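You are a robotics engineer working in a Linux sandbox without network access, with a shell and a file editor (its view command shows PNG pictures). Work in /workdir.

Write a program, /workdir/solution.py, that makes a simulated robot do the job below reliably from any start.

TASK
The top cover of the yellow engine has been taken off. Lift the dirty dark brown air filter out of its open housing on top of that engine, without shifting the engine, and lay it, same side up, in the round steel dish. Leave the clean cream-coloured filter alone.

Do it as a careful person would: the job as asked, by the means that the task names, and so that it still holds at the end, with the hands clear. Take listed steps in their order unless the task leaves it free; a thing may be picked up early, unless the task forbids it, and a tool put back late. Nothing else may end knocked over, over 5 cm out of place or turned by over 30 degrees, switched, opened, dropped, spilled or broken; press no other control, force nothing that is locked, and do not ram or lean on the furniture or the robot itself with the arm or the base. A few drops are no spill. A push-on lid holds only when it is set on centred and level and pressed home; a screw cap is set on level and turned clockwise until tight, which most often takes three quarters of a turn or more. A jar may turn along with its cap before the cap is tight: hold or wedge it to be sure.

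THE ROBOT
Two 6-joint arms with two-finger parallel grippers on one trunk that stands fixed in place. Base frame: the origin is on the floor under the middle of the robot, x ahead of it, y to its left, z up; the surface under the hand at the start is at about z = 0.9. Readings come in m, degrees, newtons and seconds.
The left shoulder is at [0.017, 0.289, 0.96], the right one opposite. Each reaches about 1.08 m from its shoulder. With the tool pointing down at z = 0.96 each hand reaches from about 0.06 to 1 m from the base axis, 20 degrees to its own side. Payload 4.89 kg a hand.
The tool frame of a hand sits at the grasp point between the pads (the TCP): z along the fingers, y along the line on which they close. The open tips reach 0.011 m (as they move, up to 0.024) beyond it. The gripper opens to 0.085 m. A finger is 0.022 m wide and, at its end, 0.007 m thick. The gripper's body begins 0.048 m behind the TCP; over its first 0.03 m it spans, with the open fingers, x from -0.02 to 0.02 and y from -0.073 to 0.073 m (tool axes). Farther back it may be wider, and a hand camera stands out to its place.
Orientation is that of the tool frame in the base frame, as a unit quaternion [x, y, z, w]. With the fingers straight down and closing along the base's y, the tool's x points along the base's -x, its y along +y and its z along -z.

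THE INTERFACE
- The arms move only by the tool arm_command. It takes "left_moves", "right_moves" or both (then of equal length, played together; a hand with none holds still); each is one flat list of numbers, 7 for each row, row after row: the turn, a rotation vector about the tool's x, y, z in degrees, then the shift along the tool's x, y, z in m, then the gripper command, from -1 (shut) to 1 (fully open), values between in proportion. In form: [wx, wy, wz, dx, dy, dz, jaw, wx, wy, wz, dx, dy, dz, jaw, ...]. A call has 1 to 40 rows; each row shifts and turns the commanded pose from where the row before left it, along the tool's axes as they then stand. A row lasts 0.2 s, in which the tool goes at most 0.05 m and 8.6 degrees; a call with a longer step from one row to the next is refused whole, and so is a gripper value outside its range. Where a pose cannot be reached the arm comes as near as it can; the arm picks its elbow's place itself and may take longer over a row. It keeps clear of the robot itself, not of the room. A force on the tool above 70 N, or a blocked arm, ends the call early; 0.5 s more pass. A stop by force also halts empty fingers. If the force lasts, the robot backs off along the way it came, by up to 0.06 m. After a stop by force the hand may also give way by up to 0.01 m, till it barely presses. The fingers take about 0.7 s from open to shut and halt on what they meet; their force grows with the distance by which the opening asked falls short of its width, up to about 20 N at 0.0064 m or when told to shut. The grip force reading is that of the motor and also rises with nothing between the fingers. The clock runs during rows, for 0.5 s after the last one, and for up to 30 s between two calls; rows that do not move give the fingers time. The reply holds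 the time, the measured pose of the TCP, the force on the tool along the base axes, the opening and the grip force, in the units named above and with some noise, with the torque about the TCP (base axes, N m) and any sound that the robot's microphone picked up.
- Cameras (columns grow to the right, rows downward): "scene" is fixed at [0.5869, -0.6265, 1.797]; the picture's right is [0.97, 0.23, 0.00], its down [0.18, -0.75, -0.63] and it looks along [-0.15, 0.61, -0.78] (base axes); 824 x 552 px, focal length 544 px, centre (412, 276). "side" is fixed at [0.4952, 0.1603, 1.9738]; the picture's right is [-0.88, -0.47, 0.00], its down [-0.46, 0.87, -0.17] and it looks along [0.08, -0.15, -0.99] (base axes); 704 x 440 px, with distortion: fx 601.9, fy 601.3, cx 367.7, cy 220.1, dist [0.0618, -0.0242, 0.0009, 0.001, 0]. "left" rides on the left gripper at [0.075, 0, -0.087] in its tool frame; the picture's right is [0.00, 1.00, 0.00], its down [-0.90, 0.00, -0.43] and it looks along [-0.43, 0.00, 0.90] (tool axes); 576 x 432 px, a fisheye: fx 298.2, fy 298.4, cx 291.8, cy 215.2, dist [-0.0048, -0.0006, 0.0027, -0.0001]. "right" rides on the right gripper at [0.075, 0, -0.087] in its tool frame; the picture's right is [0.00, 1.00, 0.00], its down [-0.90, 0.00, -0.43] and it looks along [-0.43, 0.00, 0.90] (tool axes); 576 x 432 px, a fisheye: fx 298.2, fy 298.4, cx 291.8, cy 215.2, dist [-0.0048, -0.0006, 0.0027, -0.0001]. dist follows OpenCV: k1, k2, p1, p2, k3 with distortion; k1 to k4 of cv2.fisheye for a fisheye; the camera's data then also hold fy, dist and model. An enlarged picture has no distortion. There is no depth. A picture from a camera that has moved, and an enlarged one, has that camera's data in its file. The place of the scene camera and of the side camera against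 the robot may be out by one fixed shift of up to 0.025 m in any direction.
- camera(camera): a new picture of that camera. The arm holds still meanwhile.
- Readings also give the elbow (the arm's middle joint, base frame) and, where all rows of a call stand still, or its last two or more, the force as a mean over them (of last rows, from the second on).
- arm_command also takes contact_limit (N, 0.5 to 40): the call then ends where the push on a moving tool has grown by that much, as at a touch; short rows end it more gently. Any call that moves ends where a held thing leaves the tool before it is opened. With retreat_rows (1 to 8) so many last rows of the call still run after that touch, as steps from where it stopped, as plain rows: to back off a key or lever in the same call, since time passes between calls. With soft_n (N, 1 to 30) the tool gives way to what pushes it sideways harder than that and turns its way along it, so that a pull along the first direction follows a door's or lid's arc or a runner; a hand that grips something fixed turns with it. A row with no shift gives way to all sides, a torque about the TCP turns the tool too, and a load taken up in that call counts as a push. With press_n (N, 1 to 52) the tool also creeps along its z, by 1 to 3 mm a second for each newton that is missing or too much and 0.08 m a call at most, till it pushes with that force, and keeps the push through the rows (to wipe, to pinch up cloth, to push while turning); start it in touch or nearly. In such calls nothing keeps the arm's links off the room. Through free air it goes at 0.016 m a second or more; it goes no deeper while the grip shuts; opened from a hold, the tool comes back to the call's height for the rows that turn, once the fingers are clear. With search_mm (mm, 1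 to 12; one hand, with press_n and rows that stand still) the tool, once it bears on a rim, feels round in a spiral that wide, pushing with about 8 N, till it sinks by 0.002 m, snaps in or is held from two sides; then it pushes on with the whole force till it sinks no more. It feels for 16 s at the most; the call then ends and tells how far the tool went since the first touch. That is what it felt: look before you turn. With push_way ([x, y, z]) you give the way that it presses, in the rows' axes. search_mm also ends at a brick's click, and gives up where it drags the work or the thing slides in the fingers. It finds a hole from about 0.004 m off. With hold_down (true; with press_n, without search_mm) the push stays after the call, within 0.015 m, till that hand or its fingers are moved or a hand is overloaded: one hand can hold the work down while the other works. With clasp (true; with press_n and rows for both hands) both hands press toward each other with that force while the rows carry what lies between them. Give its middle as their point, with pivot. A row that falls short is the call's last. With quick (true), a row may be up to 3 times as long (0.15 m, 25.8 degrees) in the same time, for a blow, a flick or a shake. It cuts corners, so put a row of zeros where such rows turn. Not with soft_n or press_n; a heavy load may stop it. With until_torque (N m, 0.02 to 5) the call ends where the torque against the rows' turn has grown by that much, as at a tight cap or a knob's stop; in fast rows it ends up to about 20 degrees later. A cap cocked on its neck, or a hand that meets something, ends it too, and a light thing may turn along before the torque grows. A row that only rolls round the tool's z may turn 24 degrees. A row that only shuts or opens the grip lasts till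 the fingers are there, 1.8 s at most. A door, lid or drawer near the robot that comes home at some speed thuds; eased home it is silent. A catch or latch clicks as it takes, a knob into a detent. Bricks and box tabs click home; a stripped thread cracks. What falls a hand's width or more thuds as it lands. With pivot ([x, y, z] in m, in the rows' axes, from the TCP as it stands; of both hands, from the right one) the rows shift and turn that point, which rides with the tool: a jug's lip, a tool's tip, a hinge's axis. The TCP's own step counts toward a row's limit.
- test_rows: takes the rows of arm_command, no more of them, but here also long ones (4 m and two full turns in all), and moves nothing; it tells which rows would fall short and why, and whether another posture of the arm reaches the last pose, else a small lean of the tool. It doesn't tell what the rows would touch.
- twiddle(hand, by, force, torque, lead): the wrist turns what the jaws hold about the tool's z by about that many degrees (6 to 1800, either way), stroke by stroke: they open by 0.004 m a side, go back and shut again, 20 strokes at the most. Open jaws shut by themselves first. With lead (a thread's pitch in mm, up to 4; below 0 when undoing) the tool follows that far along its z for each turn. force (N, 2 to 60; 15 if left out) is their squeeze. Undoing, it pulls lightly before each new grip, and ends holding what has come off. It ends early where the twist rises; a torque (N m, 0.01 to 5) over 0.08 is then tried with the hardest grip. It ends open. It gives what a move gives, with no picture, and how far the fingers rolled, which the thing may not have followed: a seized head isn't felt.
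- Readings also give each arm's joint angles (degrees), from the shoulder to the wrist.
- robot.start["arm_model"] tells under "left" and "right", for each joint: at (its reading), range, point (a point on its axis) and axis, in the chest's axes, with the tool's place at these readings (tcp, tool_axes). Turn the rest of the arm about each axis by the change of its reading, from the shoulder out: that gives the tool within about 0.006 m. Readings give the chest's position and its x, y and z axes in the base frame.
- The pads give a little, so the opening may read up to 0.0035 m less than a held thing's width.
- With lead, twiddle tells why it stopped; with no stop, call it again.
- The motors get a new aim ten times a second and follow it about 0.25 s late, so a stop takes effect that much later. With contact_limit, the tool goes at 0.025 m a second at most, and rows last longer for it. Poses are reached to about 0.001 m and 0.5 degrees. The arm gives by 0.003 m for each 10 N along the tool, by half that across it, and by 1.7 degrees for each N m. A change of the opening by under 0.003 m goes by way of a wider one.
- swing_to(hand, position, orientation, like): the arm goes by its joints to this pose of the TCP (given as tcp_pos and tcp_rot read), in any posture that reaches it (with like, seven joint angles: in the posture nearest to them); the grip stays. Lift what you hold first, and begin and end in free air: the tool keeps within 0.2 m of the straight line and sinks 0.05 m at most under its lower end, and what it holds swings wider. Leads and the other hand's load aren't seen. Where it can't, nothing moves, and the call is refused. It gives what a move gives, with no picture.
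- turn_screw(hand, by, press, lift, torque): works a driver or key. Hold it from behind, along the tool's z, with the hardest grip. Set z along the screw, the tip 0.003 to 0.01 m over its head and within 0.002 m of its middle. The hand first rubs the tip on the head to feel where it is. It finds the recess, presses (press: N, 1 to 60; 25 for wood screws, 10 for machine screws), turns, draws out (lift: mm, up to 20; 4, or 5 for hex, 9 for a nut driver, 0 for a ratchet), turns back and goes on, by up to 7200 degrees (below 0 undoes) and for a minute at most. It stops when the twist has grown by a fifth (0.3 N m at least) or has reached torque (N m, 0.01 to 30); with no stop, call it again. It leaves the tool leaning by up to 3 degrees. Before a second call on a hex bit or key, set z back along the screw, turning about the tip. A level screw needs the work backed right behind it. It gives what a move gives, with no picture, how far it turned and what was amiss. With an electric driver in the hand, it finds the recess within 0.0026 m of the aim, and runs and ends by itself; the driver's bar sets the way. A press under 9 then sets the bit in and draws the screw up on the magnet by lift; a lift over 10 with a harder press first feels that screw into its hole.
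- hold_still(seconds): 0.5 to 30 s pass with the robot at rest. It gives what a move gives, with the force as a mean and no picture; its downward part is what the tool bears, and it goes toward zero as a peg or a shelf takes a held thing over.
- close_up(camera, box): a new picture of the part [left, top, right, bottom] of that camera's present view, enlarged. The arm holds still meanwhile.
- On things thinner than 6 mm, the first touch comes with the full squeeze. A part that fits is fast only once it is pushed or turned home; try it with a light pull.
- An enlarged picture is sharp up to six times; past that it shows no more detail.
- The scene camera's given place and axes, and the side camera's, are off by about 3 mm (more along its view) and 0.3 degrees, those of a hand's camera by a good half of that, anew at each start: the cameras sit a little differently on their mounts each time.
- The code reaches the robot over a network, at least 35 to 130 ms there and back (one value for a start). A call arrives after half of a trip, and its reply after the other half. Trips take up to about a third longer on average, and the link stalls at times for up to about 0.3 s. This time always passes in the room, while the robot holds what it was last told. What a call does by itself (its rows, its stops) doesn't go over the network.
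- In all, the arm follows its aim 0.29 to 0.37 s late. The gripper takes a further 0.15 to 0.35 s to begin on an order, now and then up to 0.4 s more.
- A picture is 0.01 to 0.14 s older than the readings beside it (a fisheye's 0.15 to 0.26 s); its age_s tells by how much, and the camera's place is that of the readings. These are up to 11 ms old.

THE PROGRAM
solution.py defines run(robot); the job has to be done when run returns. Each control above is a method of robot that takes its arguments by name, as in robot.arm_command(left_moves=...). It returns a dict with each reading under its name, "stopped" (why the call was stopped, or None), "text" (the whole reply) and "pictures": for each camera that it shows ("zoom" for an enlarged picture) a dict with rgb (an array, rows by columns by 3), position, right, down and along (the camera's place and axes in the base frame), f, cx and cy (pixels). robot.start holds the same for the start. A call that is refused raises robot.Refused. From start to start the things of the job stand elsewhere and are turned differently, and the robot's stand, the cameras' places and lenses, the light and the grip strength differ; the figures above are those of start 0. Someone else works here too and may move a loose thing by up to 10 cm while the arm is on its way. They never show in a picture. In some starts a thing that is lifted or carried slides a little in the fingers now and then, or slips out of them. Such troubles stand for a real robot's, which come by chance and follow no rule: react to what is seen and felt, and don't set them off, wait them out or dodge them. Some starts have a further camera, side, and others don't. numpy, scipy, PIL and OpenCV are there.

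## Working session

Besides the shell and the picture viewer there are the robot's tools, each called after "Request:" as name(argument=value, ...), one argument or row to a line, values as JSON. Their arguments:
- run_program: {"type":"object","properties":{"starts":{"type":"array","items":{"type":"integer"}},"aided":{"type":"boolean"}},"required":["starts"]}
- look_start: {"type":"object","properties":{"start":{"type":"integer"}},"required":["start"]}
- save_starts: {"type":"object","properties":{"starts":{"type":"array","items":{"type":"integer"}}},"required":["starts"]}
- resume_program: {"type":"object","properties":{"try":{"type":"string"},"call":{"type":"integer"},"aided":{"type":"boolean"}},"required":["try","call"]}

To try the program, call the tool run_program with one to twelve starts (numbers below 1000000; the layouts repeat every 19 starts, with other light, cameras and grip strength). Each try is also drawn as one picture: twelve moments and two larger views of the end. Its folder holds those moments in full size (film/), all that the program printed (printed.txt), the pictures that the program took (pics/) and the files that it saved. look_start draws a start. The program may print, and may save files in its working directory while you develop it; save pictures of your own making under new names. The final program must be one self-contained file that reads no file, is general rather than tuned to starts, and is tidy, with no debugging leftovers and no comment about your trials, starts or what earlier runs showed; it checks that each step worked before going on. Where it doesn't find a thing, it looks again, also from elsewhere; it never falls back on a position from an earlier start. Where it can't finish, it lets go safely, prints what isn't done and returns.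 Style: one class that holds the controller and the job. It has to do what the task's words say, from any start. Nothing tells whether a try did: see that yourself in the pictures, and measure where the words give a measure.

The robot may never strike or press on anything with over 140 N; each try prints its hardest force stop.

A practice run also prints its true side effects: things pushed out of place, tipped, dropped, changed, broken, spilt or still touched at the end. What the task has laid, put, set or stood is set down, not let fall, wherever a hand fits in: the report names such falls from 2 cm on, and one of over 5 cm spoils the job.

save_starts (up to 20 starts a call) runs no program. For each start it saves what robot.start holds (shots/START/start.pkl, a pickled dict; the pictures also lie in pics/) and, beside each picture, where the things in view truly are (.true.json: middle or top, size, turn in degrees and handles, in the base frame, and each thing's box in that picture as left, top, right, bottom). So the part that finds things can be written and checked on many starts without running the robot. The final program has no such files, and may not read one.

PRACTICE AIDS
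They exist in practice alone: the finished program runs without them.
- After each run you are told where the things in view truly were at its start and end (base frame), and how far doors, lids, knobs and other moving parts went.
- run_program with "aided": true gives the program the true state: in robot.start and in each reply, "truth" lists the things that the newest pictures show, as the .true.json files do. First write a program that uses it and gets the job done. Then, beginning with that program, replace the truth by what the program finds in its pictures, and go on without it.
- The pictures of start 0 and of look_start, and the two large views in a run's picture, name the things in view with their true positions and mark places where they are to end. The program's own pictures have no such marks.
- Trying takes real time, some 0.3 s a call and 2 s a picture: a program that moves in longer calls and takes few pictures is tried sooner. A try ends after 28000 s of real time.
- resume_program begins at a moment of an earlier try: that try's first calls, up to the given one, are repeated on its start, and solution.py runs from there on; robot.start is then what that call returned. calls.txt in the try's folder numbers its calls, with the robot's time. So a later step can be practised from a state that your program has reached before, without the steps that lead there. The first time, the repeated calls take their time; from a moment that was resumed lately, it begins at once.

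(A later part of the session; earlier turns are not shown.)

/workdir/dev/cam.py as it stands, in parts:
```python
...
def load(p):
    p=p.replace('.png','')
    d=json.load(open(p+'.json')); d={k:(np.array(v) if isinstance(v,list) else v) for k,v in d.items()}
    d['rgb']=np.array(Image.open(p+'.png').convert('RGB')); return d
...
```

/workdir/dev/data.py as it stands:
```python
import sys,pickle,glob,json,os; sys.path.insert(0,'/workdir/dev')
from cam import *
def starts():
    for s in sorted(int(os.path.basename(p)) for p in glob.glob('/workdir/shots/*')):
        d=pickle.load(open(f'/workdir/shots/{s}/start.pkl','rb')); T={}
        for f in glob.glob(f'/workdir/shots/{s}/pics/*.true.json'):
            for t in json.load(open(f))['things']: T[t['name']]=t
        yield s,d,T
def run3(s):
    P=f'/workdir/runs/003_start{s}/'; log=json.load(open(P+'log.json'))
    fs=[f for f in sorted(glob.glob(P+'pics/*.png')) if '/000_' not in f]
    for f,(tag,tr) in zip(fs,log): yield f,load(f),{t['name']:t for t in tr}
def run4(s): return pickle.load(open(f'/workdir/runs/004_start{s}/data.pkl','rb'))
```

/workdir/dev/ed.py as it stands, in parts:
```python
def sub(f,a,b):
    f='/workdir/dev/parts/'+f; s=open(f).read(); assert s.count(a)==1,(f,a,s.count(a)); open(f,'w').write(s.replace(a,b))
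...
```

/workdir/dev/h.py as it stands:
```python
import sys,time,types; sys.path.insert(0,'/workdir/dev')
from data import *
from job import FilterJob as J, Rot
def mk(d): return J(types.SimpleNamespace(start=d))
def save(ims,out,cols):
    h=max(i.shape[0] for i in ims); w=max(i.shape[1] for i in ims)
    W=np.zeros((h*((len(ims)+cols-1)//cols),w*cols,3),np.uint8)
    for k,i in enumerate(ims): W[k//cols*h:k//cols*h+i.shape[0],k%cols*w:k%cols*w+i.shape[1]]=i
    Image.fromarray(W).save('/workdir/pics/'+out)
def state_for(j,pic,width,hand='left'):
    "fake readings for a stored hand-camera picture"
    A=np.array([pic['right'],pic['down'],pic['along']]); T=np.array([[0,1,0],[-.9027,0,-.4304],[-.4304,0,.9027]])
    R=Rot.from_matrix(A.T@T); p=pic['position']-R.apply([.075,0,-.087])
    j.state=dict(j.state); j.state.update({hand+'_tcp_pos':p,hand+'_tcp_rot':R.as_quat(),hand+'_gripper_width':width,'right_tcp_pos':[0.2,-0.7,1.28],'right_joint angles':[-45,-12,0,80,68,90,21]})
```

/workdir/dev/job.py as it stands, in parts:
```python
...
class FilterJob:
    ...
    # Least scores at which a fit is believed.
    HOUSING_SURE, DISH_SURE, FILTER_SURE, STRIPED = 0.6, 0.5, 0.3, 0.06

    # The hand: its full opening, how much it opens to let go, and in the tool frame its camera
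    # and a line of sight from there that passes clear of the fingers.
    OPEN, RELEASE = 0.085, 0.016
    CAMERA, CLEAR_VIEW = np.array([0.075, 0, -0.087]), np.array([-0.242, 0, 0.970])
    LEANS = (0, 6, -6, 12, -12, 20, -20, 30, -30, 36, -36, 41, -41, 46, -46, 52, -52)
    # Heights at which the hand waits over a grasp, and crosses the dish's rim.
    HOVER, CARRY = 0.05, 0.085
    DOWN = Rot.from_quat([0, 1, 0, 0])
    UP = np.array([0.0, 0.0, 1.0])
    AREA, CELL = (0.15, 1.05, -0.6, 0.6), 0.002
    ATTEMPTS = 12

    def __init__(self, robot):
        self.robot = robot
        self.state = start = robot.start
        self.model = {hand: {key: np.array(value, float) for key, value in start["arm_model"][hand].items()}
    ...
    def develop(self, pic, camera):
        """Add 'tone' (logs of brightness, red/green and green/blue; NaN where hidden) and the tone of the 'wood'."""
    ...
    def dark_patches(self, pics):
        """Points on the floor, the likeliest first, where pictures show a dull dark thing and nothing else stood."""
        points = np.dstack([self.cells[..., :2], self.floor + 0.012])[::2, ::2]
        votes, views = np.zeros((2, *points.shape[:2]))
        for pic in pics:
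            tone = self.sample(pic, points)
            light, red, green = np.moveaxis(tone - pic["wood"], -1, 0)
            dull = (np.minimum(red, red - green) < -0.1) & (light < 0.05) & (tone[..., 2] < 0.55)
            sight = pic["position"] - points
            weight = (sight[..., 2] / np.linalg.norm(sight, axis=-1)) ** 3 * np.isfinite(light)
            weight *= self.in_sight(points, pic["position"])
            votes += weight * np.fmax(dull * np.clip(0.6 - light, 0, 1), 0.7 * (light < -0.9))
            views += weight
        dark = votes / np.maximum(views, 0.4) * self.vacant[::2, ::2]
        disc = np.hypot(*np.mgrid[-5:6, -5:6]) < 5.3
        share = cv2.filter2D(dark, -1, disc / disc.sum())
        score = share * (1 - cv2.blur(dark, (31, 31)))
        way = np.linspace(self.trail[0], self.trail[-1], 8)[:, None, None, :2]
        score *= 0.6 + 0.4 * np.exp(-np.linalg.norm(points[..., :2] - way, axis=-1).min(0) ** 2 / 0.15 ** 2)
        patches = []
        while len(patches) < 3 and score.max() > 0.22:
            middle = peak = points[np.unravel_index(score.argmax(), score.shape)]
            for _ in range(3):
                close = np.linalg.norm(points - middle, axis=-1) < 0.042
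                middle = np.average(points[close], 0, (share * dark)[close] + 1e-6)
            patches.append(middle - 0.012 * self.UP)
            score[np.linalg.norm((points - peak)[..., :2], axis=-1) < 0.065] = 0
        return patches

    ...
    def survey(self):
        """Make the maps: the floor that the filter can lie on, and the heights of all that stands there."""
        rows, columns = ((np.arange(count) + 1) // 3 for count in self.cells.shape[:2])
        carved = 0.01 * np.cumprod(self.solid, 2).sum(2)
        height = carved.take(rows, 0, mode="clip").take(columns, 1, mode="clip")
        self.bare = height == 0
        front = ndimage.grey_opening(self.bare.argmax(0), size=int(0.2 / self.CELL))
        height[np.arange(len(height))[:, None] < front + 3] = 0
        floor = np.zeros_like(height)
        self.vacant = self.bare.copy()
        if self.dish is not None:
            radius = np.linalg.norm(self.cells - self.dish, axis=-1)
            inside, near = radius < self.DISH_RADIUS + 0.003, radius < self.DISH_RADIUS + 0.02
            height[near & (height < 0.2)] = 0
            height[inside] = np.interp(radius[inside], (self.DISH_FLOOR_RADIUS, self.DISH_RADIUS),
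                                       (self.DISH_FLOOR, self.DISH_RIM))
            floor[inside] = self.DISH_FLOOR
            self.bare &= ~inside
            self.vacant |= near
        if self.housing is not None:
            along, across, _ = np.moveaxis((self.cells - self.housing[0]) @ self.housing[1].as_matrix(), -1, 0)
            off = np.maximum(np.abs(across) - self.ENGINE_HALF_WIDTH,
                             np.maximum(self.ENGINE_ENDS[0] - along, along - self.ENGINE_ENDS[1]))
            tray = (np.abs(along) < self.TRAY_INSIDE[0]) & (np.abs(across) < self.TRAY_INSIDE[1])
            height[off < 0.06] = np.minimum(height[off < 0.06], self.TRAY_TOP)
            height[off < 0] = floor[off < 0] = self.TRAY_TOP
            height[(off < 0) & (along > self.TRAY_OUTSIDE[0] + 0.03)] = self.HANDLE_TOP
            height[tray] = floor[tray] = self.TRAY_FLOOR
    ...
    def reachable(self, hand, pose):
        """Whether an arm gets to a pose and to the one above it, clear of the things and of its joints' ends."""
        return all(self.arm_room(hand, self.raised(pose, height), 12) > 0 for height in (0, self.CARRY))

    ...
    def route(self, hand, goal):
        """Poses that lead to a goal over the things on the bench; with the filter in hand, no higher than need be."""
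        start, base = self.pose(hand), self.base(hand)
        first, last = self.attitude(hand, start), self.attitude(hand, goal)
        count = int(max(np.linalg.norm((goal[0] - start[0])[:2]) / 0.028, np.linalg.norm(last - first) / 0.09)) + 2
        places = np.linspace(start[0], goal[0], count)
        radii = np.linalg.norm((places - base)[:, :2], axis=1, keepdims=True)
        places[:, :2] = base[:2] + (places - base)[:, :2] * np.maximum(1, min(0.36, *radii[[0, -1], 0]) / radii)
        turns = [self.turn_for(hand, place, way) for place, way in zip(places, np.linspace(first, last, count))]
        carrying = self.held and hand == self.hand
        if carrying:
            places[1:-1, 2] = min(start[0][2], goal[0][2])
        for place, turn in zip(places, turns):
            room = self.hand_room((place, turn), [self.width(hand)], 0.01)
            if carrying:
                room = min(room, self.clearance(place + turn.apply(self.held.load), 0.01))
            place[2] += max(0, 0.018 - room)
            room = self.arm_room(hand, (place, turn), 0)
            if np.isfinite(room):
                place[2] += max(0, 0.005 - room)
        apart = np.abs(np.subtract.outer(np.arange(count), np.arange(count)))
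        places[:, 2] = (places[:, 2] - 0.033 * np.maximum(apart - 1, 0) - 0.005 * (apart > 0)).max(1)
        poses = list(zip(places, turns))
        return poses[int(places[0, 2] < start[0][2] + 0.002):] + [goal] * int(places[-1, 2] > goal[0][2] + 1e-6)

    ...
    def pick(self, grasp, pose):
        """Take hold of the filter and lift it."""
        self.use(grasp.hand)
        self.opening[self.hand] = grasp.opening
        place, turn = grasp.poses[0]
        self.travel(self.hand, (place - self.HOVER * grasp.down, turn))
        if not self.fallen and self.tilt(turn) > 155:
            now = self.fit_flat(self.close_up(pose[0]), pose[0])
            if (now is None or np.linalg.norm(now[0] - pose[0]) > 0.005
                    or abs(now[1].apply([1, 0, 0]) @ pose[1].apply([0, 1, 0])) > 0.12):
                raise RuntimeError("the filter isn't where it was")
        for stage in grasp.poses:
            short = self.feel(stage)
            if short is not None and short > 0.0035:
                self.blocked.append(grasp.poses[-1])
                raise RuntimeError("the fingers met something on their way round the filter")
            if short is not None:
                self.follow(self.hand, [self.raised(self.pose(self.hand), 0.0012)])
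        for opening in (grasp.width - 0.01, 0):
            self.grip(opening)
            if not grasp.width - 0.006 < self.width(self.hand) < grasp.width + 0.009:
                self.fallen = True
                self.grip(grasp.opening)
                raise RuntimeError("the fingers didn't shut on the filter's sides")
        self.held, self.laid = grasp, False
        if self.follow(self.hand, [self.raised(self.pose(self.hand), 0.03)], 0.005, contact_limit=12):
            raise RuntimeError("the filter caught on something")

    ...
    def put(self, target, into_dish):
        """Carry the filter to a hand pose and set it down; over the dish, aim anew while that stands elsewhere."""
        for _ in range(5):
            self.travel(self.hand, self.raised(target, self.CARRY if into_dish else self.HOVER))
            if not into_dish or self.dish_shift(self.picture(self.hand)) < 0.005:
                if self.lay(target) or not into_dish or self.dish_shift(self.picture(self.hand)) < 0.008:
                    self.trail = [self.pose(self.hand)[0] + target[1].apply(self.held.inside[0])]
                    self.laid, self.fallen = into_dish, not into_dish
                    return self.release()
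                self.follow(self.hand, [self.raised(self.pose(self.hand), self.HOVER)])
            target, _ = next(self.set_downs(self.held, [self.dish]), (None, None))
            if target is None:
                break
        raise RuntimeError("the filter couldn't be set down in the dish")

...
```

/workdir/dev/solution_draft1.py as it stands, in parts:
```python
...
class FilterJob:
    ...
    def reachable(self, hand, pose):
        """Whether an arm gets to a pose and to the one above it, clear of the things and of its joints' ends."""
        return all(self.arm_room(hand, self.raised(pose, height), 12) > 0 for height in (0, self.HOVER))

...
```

Request:
run_program(
  starts=[39,40,41,42,43],
  aided=true,
)

```text
start 39: the program ran to its end; ended at 91 s after 46 calls; force stops 0; side effects: none; picture: runs/014_start39/film.png
truly, at the start (base frame, m): dirty air filter middle [0.707, 0.19, 1.081], turned -90.0 degrees; steel parts dish middle [0.378, -0.064, 0.921], turned 161.0 degrees; spray button middle [0.501, 0.267, 1.102], slid to -0.0 (shut 0.0, open 0.003); penetrating oil spray middle [0.501, 0.267, 0.998], turned -28.0 degrees; nylon door glide middle [0.58, -0.135, 0.916], turned -90.0 degrees; large flat screwdriver middle [0.647, -0.203, 0.914], turned -86.0 degrees
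truly, at the end (base frame, m): dirty air filter middle [0.376, -0.066, 0.924], turned -141.0 degrees; steel parts dish middle [0.378, -0.064, 0.921], turned 161.0 degrees; nylon door glide middle [0.58, -0.135, 0.916], turned -90.0 degrees; large flat screwdriver middle [0.647, -0.203, 0.914], turned -86.0 degrees; spray button middle [0.501, 0.267, 1.102], slid to -0.0 (shut 0.0, open 0.003); penetrating oil spray middle [0.501, 0.267, 0.998], turned -28.0 degrees; air filter cover middle [0.37, -0.55, 0.927], turned -90.0 degrees; bent rail middle [0.544, -0.76, 0.91], turned to -16.0 degrees (shut -30.0, open 28.0); bent rail middle [0.563, -0.38, 0.91], turned to 18.0 degrees (shut -30.0, open 28.0); pinched door track middle [0.565, -0.38, 0.908], turned -90.0 degrees; spread door track middle [0.55, -0.76, 0.908], turned -90.0 degrees; clean air filter middle [0.76, -0.12, 0.91], turned -85.0 degrees; yellow two-stroke engine middle [0.708, 0.236, 0.999], turned -90.0 degrees
truly, parts that move: spray button slides from 0 (shut) to 3 (open) mm: -0 at the start, -0 to -0 on the way, -0 at the end; bent rail turns from -30 (shut) to 28 (open) degrees: -16 at the start, -16 to -16 on the way, -16 at the end; flywheel turns from 0 (shut) to 360 (open) degrees: -0 at the start, -0 to -0 on the way, -0 at the end; bent rail turns from -30 (shut) to 28 (open) degrees: 18 at the start, 18 to 18 on the way, 18 at the end; bent rail turns from -30 (shut) to 28 (open) degrees: -16 at the start, -16 to -16 on the way, -16 at the end
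case 0.06 n
Looking again: the filter slipped out of the fingers
Done: the dirty filter lies in the dish, pleats up.

start 40: the program ran to its end; ended at 105 s after 55 calls; force stops 0; side effects: old filter was dropped, not set down; dirty air filter was let fall 8 cm into its place; picture: runs/014_start40/film.png
truly, at the start (base frame, m): dirty air filter middle [0.757, 0.19, 1.081], turned -90.0 degrees; steel parts dish middle [0.414, -0.046, 0.921], turned 94.0 degrees; spray button middle [0.551, 0.267, 1.102], slid to -0.0 (shut 0.0, open 0.003); penetrating oil spray middle [0.551, 0.267, 0.998], turned -28.0 degrees
truly, at the end (base frame, m): dirty air filter middle [0.418, -0.045, 0.924], turned -140.0 degrees; steel parts dish middle [0.414, -0.046, 0.921], turned 95.0 degrees; nylon door glide middle [0.63, -0.135, 0.916], turned -90.0 degrees; large flat screwdriver middle [0.697, -0.202, 0.914], turned -86.0 degrees; spray button middle [0.551, 0.267, 1.102], slid to -0.0 (shut 0.0, open 0.003); penetrating oil spray middle [0.551, 0.267, 0.998], turned -28.0 degrees; air filter cover middle [0.42, -0.55, 0.927], turned -90.0 degrees; bent rail middle [0.594, -0.76, 0.91], turned to -16.0 degrees (shut -30.0, open 28.0); bent rail middle [0.613, -0.38, 0.91], turned to 18.0 degrees (shut -30.0, open 28.0); pinched door track middle [0.615, -0.38, 0.908], turned -90.0 degrees; spread door track middle [0.6, -0.76, 0.908], turned -90.0 degrees; yellow two-stroke engine middle [0.758, 0.236, 0.999], turned -90.0 degrees; clean air filter middle [0.81, -0.12, 0.91], turned -85.0 degrees
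truly, parts that move: spray button slides from 0 (shut) to 3 (open) mm: -0 at the start, -0 to -0 on the way, -0 at the end; bent rail turns from -30 (shut) to 28 (open) degrees: -16 at the start, -16 to -16 on the way, -16 at the end; flywheel turns from 0 (shut) to 360 (open) degrees: -0 at the start, -0 to -0 on the way, 0 at the end; bent rail turns from -30 (shut) to 28 (open) degrees: 18 at the start, 18 to 18 on the way, 18 at the end; bent rail turns from -30 (shut) to 28 (open) degrees: -16 at the start, -16 to -16 on the way, -16 at the end
Looking again: the filter isn't where it was
case 0.09 n
Looking again: the filter slipped out of the fingers
Done: the dirty filter lies in the dish, pleats up.

start 41: the program ran to its end; ended at 127 s after 59 calls; force stops 0; side effects: old filter was dropped, not set down; dirty air filter was let fall 13 cm into its place; picture: runs/014_start41/film.png
truly, at the start (base frame, m): dirty air filter middle [0.707, 0.19, 1.081], turned -90.0 degrees; steel parts dish middle [0.33, 0.003, 0.921], turned -61.0 degrees; spray button middle [0.501, 0.267, 1.102], slid to -0.0 (shut 0.0, open 0.003); nylon door glide middle [0.58, -0.135, 0.916], turned -90.0 degrees; penetrating oil spray middle [0.501, 0.267, 0.998], turned -28.0 degrees; small washer middle [0.662, 0.381, 1.09], turned -90.0 degrees; steel shim plate middle [0.661, 0.379, 1.087], turned -90.0 degrees; small washer middle [0.665, 0.402, 1.09], turned -90.0 degrees; large flat screwdriver middle [0.647, -0.203, 0.914], turned -86.0 degrees
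truly, at the end (base frame, m): dirty air filter middle [0.333, -0.001, 0.924], turned -140.0 degrees; steel parts dish middle [0.33, 0.003, 0.921], turned -61.0 degrees; spray button middle [0.501, 0.267, 1.102], slid to -0.0 (shut 0.0, open 0.003); penetrating oil spray middle [0.501, 0.267, 0.998], turned -28.0 degrees; nylon door glide middle [0.58, -0.135, 0.916], turned -90.0 degrees; large flat screwdriver middle [0.647, -0.203, 0.914], turned -86.0 degrees; air filter cover middle [0.37, -0.55, 0.927], turned -90.0 degrees; bent rail middle [0.544, -0.76, 0.91], turned to -16.0 degrees (shut -30.0, open 28.0); spread door track middle [0.55, -0.76, 0.908], turned -90.0 degrees; yellow two-stroke engine middle [0.708, 0.236, 0.999], turned -90.0 degrees
truly, parts that move: spray button slides from 0 (shut) to 3 (open) mm: -0 at the start, -0 to -0 on the way, -0 at the end; bent rail turns from -30 (shut) to 28 (open) degrees: -16 at the start, -16 to -16 on the way, -16 at the end; flywheel turns from 0 (shut) to 360 (open) degrees: -0 at the start, -0 to -0 on the way, 0 at the end; bent rail turns from -30 (shut) to 28 (open) degrees: -16 at the start, -16 to -16 on the way, -16 at the end; bent rail turns from -30 (shut) to 28 (open) degrees: 18 at the start, 18 to 18 on the way, 18 at the end
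case 0.13 n
Looking again: the filter slipped out of the fingers
Done: the dirty filter lies in the dish, pleats up.

start 42: the program ran to its end; ended at 93 s after 46 calls; force stops 0; side effects: old filter was dropped, not set down; dirty air filter was let fall 13 cm into its place; picture: runs/014_start42/film.png
truly, at the start (base frame, m): dirty air filter middle [0.757, 0.19, 1.081], turned -90.0 degrees; steel parts dish middle [0.544, 0.044, 0.921], turned 51.0 degrees; spray button middle [0.551, 0.267, 1.102], slid to -0.0 (shut 0.0, open 0.003); penetrating oil spray middle [0.551, 0.267, 0.998], turned -28.0 degrees; small washer middle [0.712, 0.381, 1.09], turned -90.0 degrees; steel shim plate middle [0.711, 0.379, 1.087], turned -90.0 degrees; nylon door glide middle [0.63, -0.135, 0.916], turned -90.0 degrees; small washer middle [0.715, 0.402, 1.09], turned -90.0 degrees
truly, at the end (base frame, m): dirty air filter middle [0.545, 0.045, 0.924], turned -120.0 degrees; steel parts dish middle [0.544, 0.044, 0.921], turned 51.0 degrees; nylon door glide middle [0.63, -0.135, 0.916], turned -90.0 degrees; spray button middle [0.551, 0.267, 1.102], slid to -0.0 (shut 0.0, open 0.003); large flat screwdriver middle [0.697, -0.203, 0.914], turned -86.0 degrees; penetrating oil spray middle [0.551, 0.267, 0.998], turned -28.0 degrees; yellow two-stroke engine middle [0.758, 0.236, 0.999], turned -90.0 degrees; clean air filter middle [0.81, -0.12, 0.91], turned -85.0 degrees; flywheel middle [0.831, 0.17, 0.98], turned to 0.0 degrees (shut 0.0, open 360.0); bottle cap middle [0.94, -0.09, 1.085], turned -90.0 degrees; air filter cover middle [0.42, -0.55, 0.927], turned -90.0 degrees; small washer middle [0.712, 0.381, 1.09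], turned -90.0 degrees; steel shim plate middle [0.711, 0.379, 1.087], turned -90.0 degrees; fuel mix bottle middle [0.94, -0.09, 0.995], turned -90.0 degrees; bent rail middle [0.594, -0.76, 0.91], turned to -16.0 degrees (shut -30.0, open 28.0); timber block middle [0.769, 0.34, 0.954], turned -90.0 degrees
truly, parts that move: spray button slides from 0 (shut) to 3 (open) mm: -0 at the start, -0 to -0 on the way, -0 at the end; bent rail turns from -30 (shut) to 28 (open) degrees: -16 at the start, -16 to 18 on the way, -16 at the end; flywheel turns from 0 (shut) to 360 (open) degrees: -0 at the start, -0 to -0 on the way, 0 at the end
case 0.13 high
Looking again: the filter slipped out of the fingers
Done: the dirty filter lies in the dish, pleats up.

start 43: the program ran to its end; ended at 98 s after 49 calls; force stops 0; side effects: old filter was dropped, not set down; dirty air filter was let fall 13 cm into its place; picture: runs/014_start43/film.png
truly, at the start (base frame, m): dirty air filter middle [0.757, 0.19, 1.081], turned -90.0 degrees; steel parts dish middle [0.381, -0.045, 0.921], turned -149.0 degrees; spray button middle [0.551, 0.267, 1.102], slid to -0.0 (shut 0.0, open 0.003); penetrating oil spray middle [0.551, 0.267, 0.998], turned -28.0 degrees; small washer middle [0.712, 0.381, 1.09], turned -90.0 degrees; steel shim plate middle [0.711, 0.379, 1.087], turned -90.0 degrees; small washer middle [0.715, 0.402, 1.09], turned -90.0 degrees; nylon door glide middle [0.63, -0.135, 0.916], turned -90.0 degrees
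truly, at the end (base frame, m): dirty air filter middle [0.383, -0.046, 0.924], turned -140.0 degrees; steel parts dish middle [0.381, -0.045, 0.921], turned -149.0 degrees; nylon door glide middle [0.63, -0.135, 0.916], turned -90.0 degrees; spray button middle [0.551, 0.267, 1.102], slid to -0.0 (shut 0.0, open 0.003); large flat screwdriver middle [0.697, -0.203, 0.914], turned -86.0 degrees; penetrating oil spray middle [0.551, 0.267, 0.998], turned -28.0 degrees; air filter cover middle [0.42, -0.55, 0.927], turned -90.0 degrees; bent rail middle [0.594, -0.76, 0.91], turned to -16.0 degrees (shut -30.0, open 28.0); spread door track middle [0.6, -0.76, 0.908], turned -90.0 degrees; bent rail middle [0.613, -0.38, 0.91], turned to 18.0 degrees (shut -30.0, open 28.0); pinched door track middle [0.615, -0.38, 0.908], turned -90.0 degrees
truly, parts that move: spray button slides from 0 (shut) to 3 (open) mm: -0 at the start, -0 to -0 on the way, -0 at the end; bent rail turns from -30 (shut) to 28 (open) degrees: -16 at the start, -16 to -16 on the way, -16 at the end; flywheel turns from 0 (shut) to 360 (open) degrees: -0 at the start, -0 to -0 on the way, 0 at the end; bent rail turns from -30 (shut) to 28 (open) degrees: -16 at the start, -16 to -16 on the way, -16 at the end; bent rail turns from -30 (shut) to 28 (open) degrees: 18 at the start, 18 to 18 on the way, 18 at the end
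case 0.13 side
Looking again: the filter slipped out of the fingers
Done: the dirty filter lies in the dish, pleats up.
```

```bash
cd /workdir/dev; python3 - <<'EOF'
from ed import *
sub('a_head.py','''    # Heights at which the hand waits over a grasp, and crosses the dish's rim.
    HOVER, CARRY = 0.05, 0.085
''','''    HOVER = 0.046
''')
sub('j_job.py','self.CARRY if into_dish else self.HOVER','self.HOVER')
sub('h_plan.py','(0, self.CARRY)','(0, self.HOVER)')
sub('i_move.py','''            places[1:-1, 2] = min(start[0][2], goal[0][2])
''','''            left = np.linalg.norm((places - goal[0])[1:-1, :2], axis=1)
            places[1:-1, 2] = goal[0][2] + np.minimum(0.45 * left, 0.04)
''')
sub('i_move.py','''"""Poses that lead to a goal over the things on the bench; with the filter in hand, no higher than need be."""''','''"""Poses that lead to a goal over the things on the bench; the filter is carried low and sloped in."""''')
sub('g_map.py','''        height[np.arange(len(height))[:, None] < front + 3] = 0
''','''        on_bench = np.arange(len(height))[:, None] >= front + 3
        height *= on_bench
''')
sub('g_map.py','self.vacant |= near\n','self.vacant |= inside | near & on_bench\n')
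sub('f_filter.py','/ 0.15 ** 2)','/ 0.12 ** 2)')
EOF
sh build.sh; cp job.py ../solution.py; python3 - <<'EOF'
import cv2,glob,numpy as np
ims=[cv2.imread(f)[100:,100:500] for f in sorted(glob.glob('/workdir/runs/013_*/map.png'))]
cv2.imwrite('/workdir/pics/m5.png',np.vstack([np.hstack(ims[:3]),np.hstack(ims[3:6])]))
EOF
```

```text
(no output)
```

View /workdir/pics/m5.png

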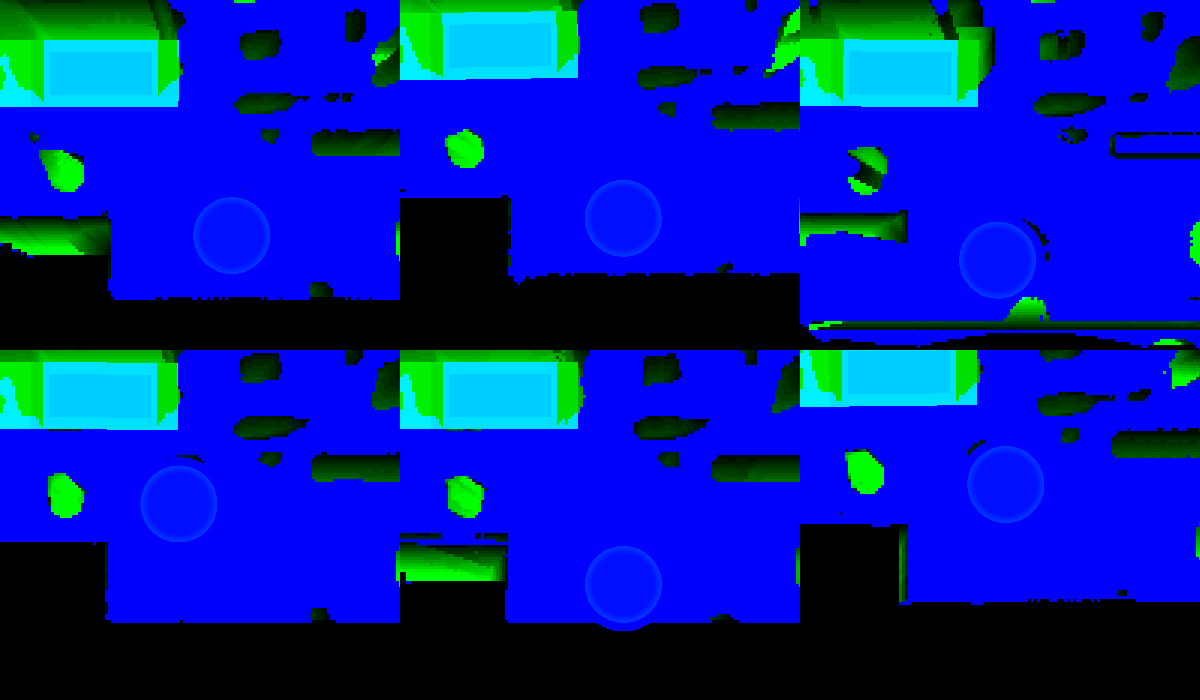

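```bash
cd /workdir/dev; cat cam.py | head -20; cat > t16.py <<'EOF'
from h import *
d=pickle.load(open('/workdir/shots/3/start.pkl','rb')); j=mk(d); j.robot_mask=lambda p,c: np.zeros(p['rgb'].shape[:2],bool)
import cv2
ims=[]
for f in sorted(glob.glob('/workdir/runs/013_start41/pics/00*.png'))[:6]:
    if 'zoom' in f: continue
    p=load(f); P=j.develop(p,'x'); light, red, green = np.moveaxis(P["tone"] - P["wood"], -1, 0)
    wood = (np.abs(light) < 0.55) & (red > -0.09) & (red < 0.2) & (np.abs(green) < 0.17) & (green - red < 0.1)
    print(f[-14:],P['wood']); im=p['rgb'].copy(); im2=im.copy(); im2[wood]=(im2[wood]*0.5+[0,0,127]).astype(np.uint8)
    ims.append(cv2.resize(np.hstack([im,im2]),(700,260)))
save(ims,'m5.png',2)
EOF
python3 t16.py
```

```text
import numpy as np, json, cv2
from PIL import Image
def load(p):
    p=p.replace('.png','')
    d=json.load(open(p+'.json')); d={k:(np.array(v) if isinstance(v,list) else v) for k,v in d.items()}
    d['rgb']=np.array(Image.open(p+'.png').convert('RGB')); return d
def project(c,P):
    q=(np.asarray(P,float)-c['position'])@np.array([c['right'],c['down'],c['along']]).T
    x,y,z=q[...,0],q[...,1],q[...,2]
    if c.get('model')=='fisheye':
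        r=np.hypot(x,y)+1e-12; t=np.arctan2(r,z); k=c['dist']
        td=t*(1+k[0]*t**2+k[1]*t**4+k[2]*t**6+k[3]*t**8); a,b=x/r*td,y/r*td
    else:
        a,b=x/z,y/z
        if 'dist' in c:
            k1,k2,p1,p2,k3=c['dist']; r2=a*a+b*b; g=1+k1*r2+k2*r2**2+k3*r2**3
            a,b=a*g+2*p1*a*b+p2*(r2+2*a*a),b*g+p1*(r2+2*b*b)+2*p2*a*b
    return np.stack([c['f']*a+c['cx'],c.get('fy',c['f'])*b+c['cy']],-1)
def rect(c,x0,x1,y0,y1,z,res):
    xs=np.arange(x0,x1,res); ys=np.arange(y0,y1,res)
s/000_left.png [4.6184106  0.2778338  0.21784434]
/000_right.png [4.994336   0.41368434 0.2928593 ]
/000_scene.png [4.781025   0.2685938  0.21353672]
s/000_side.png [4.665196   0.30751264 0.24146762]
s/004_left.png [4.5943527  0.28264302 0.21308625]
s/005_left.png [4.5932918  0.28393227 0.21231484]
```

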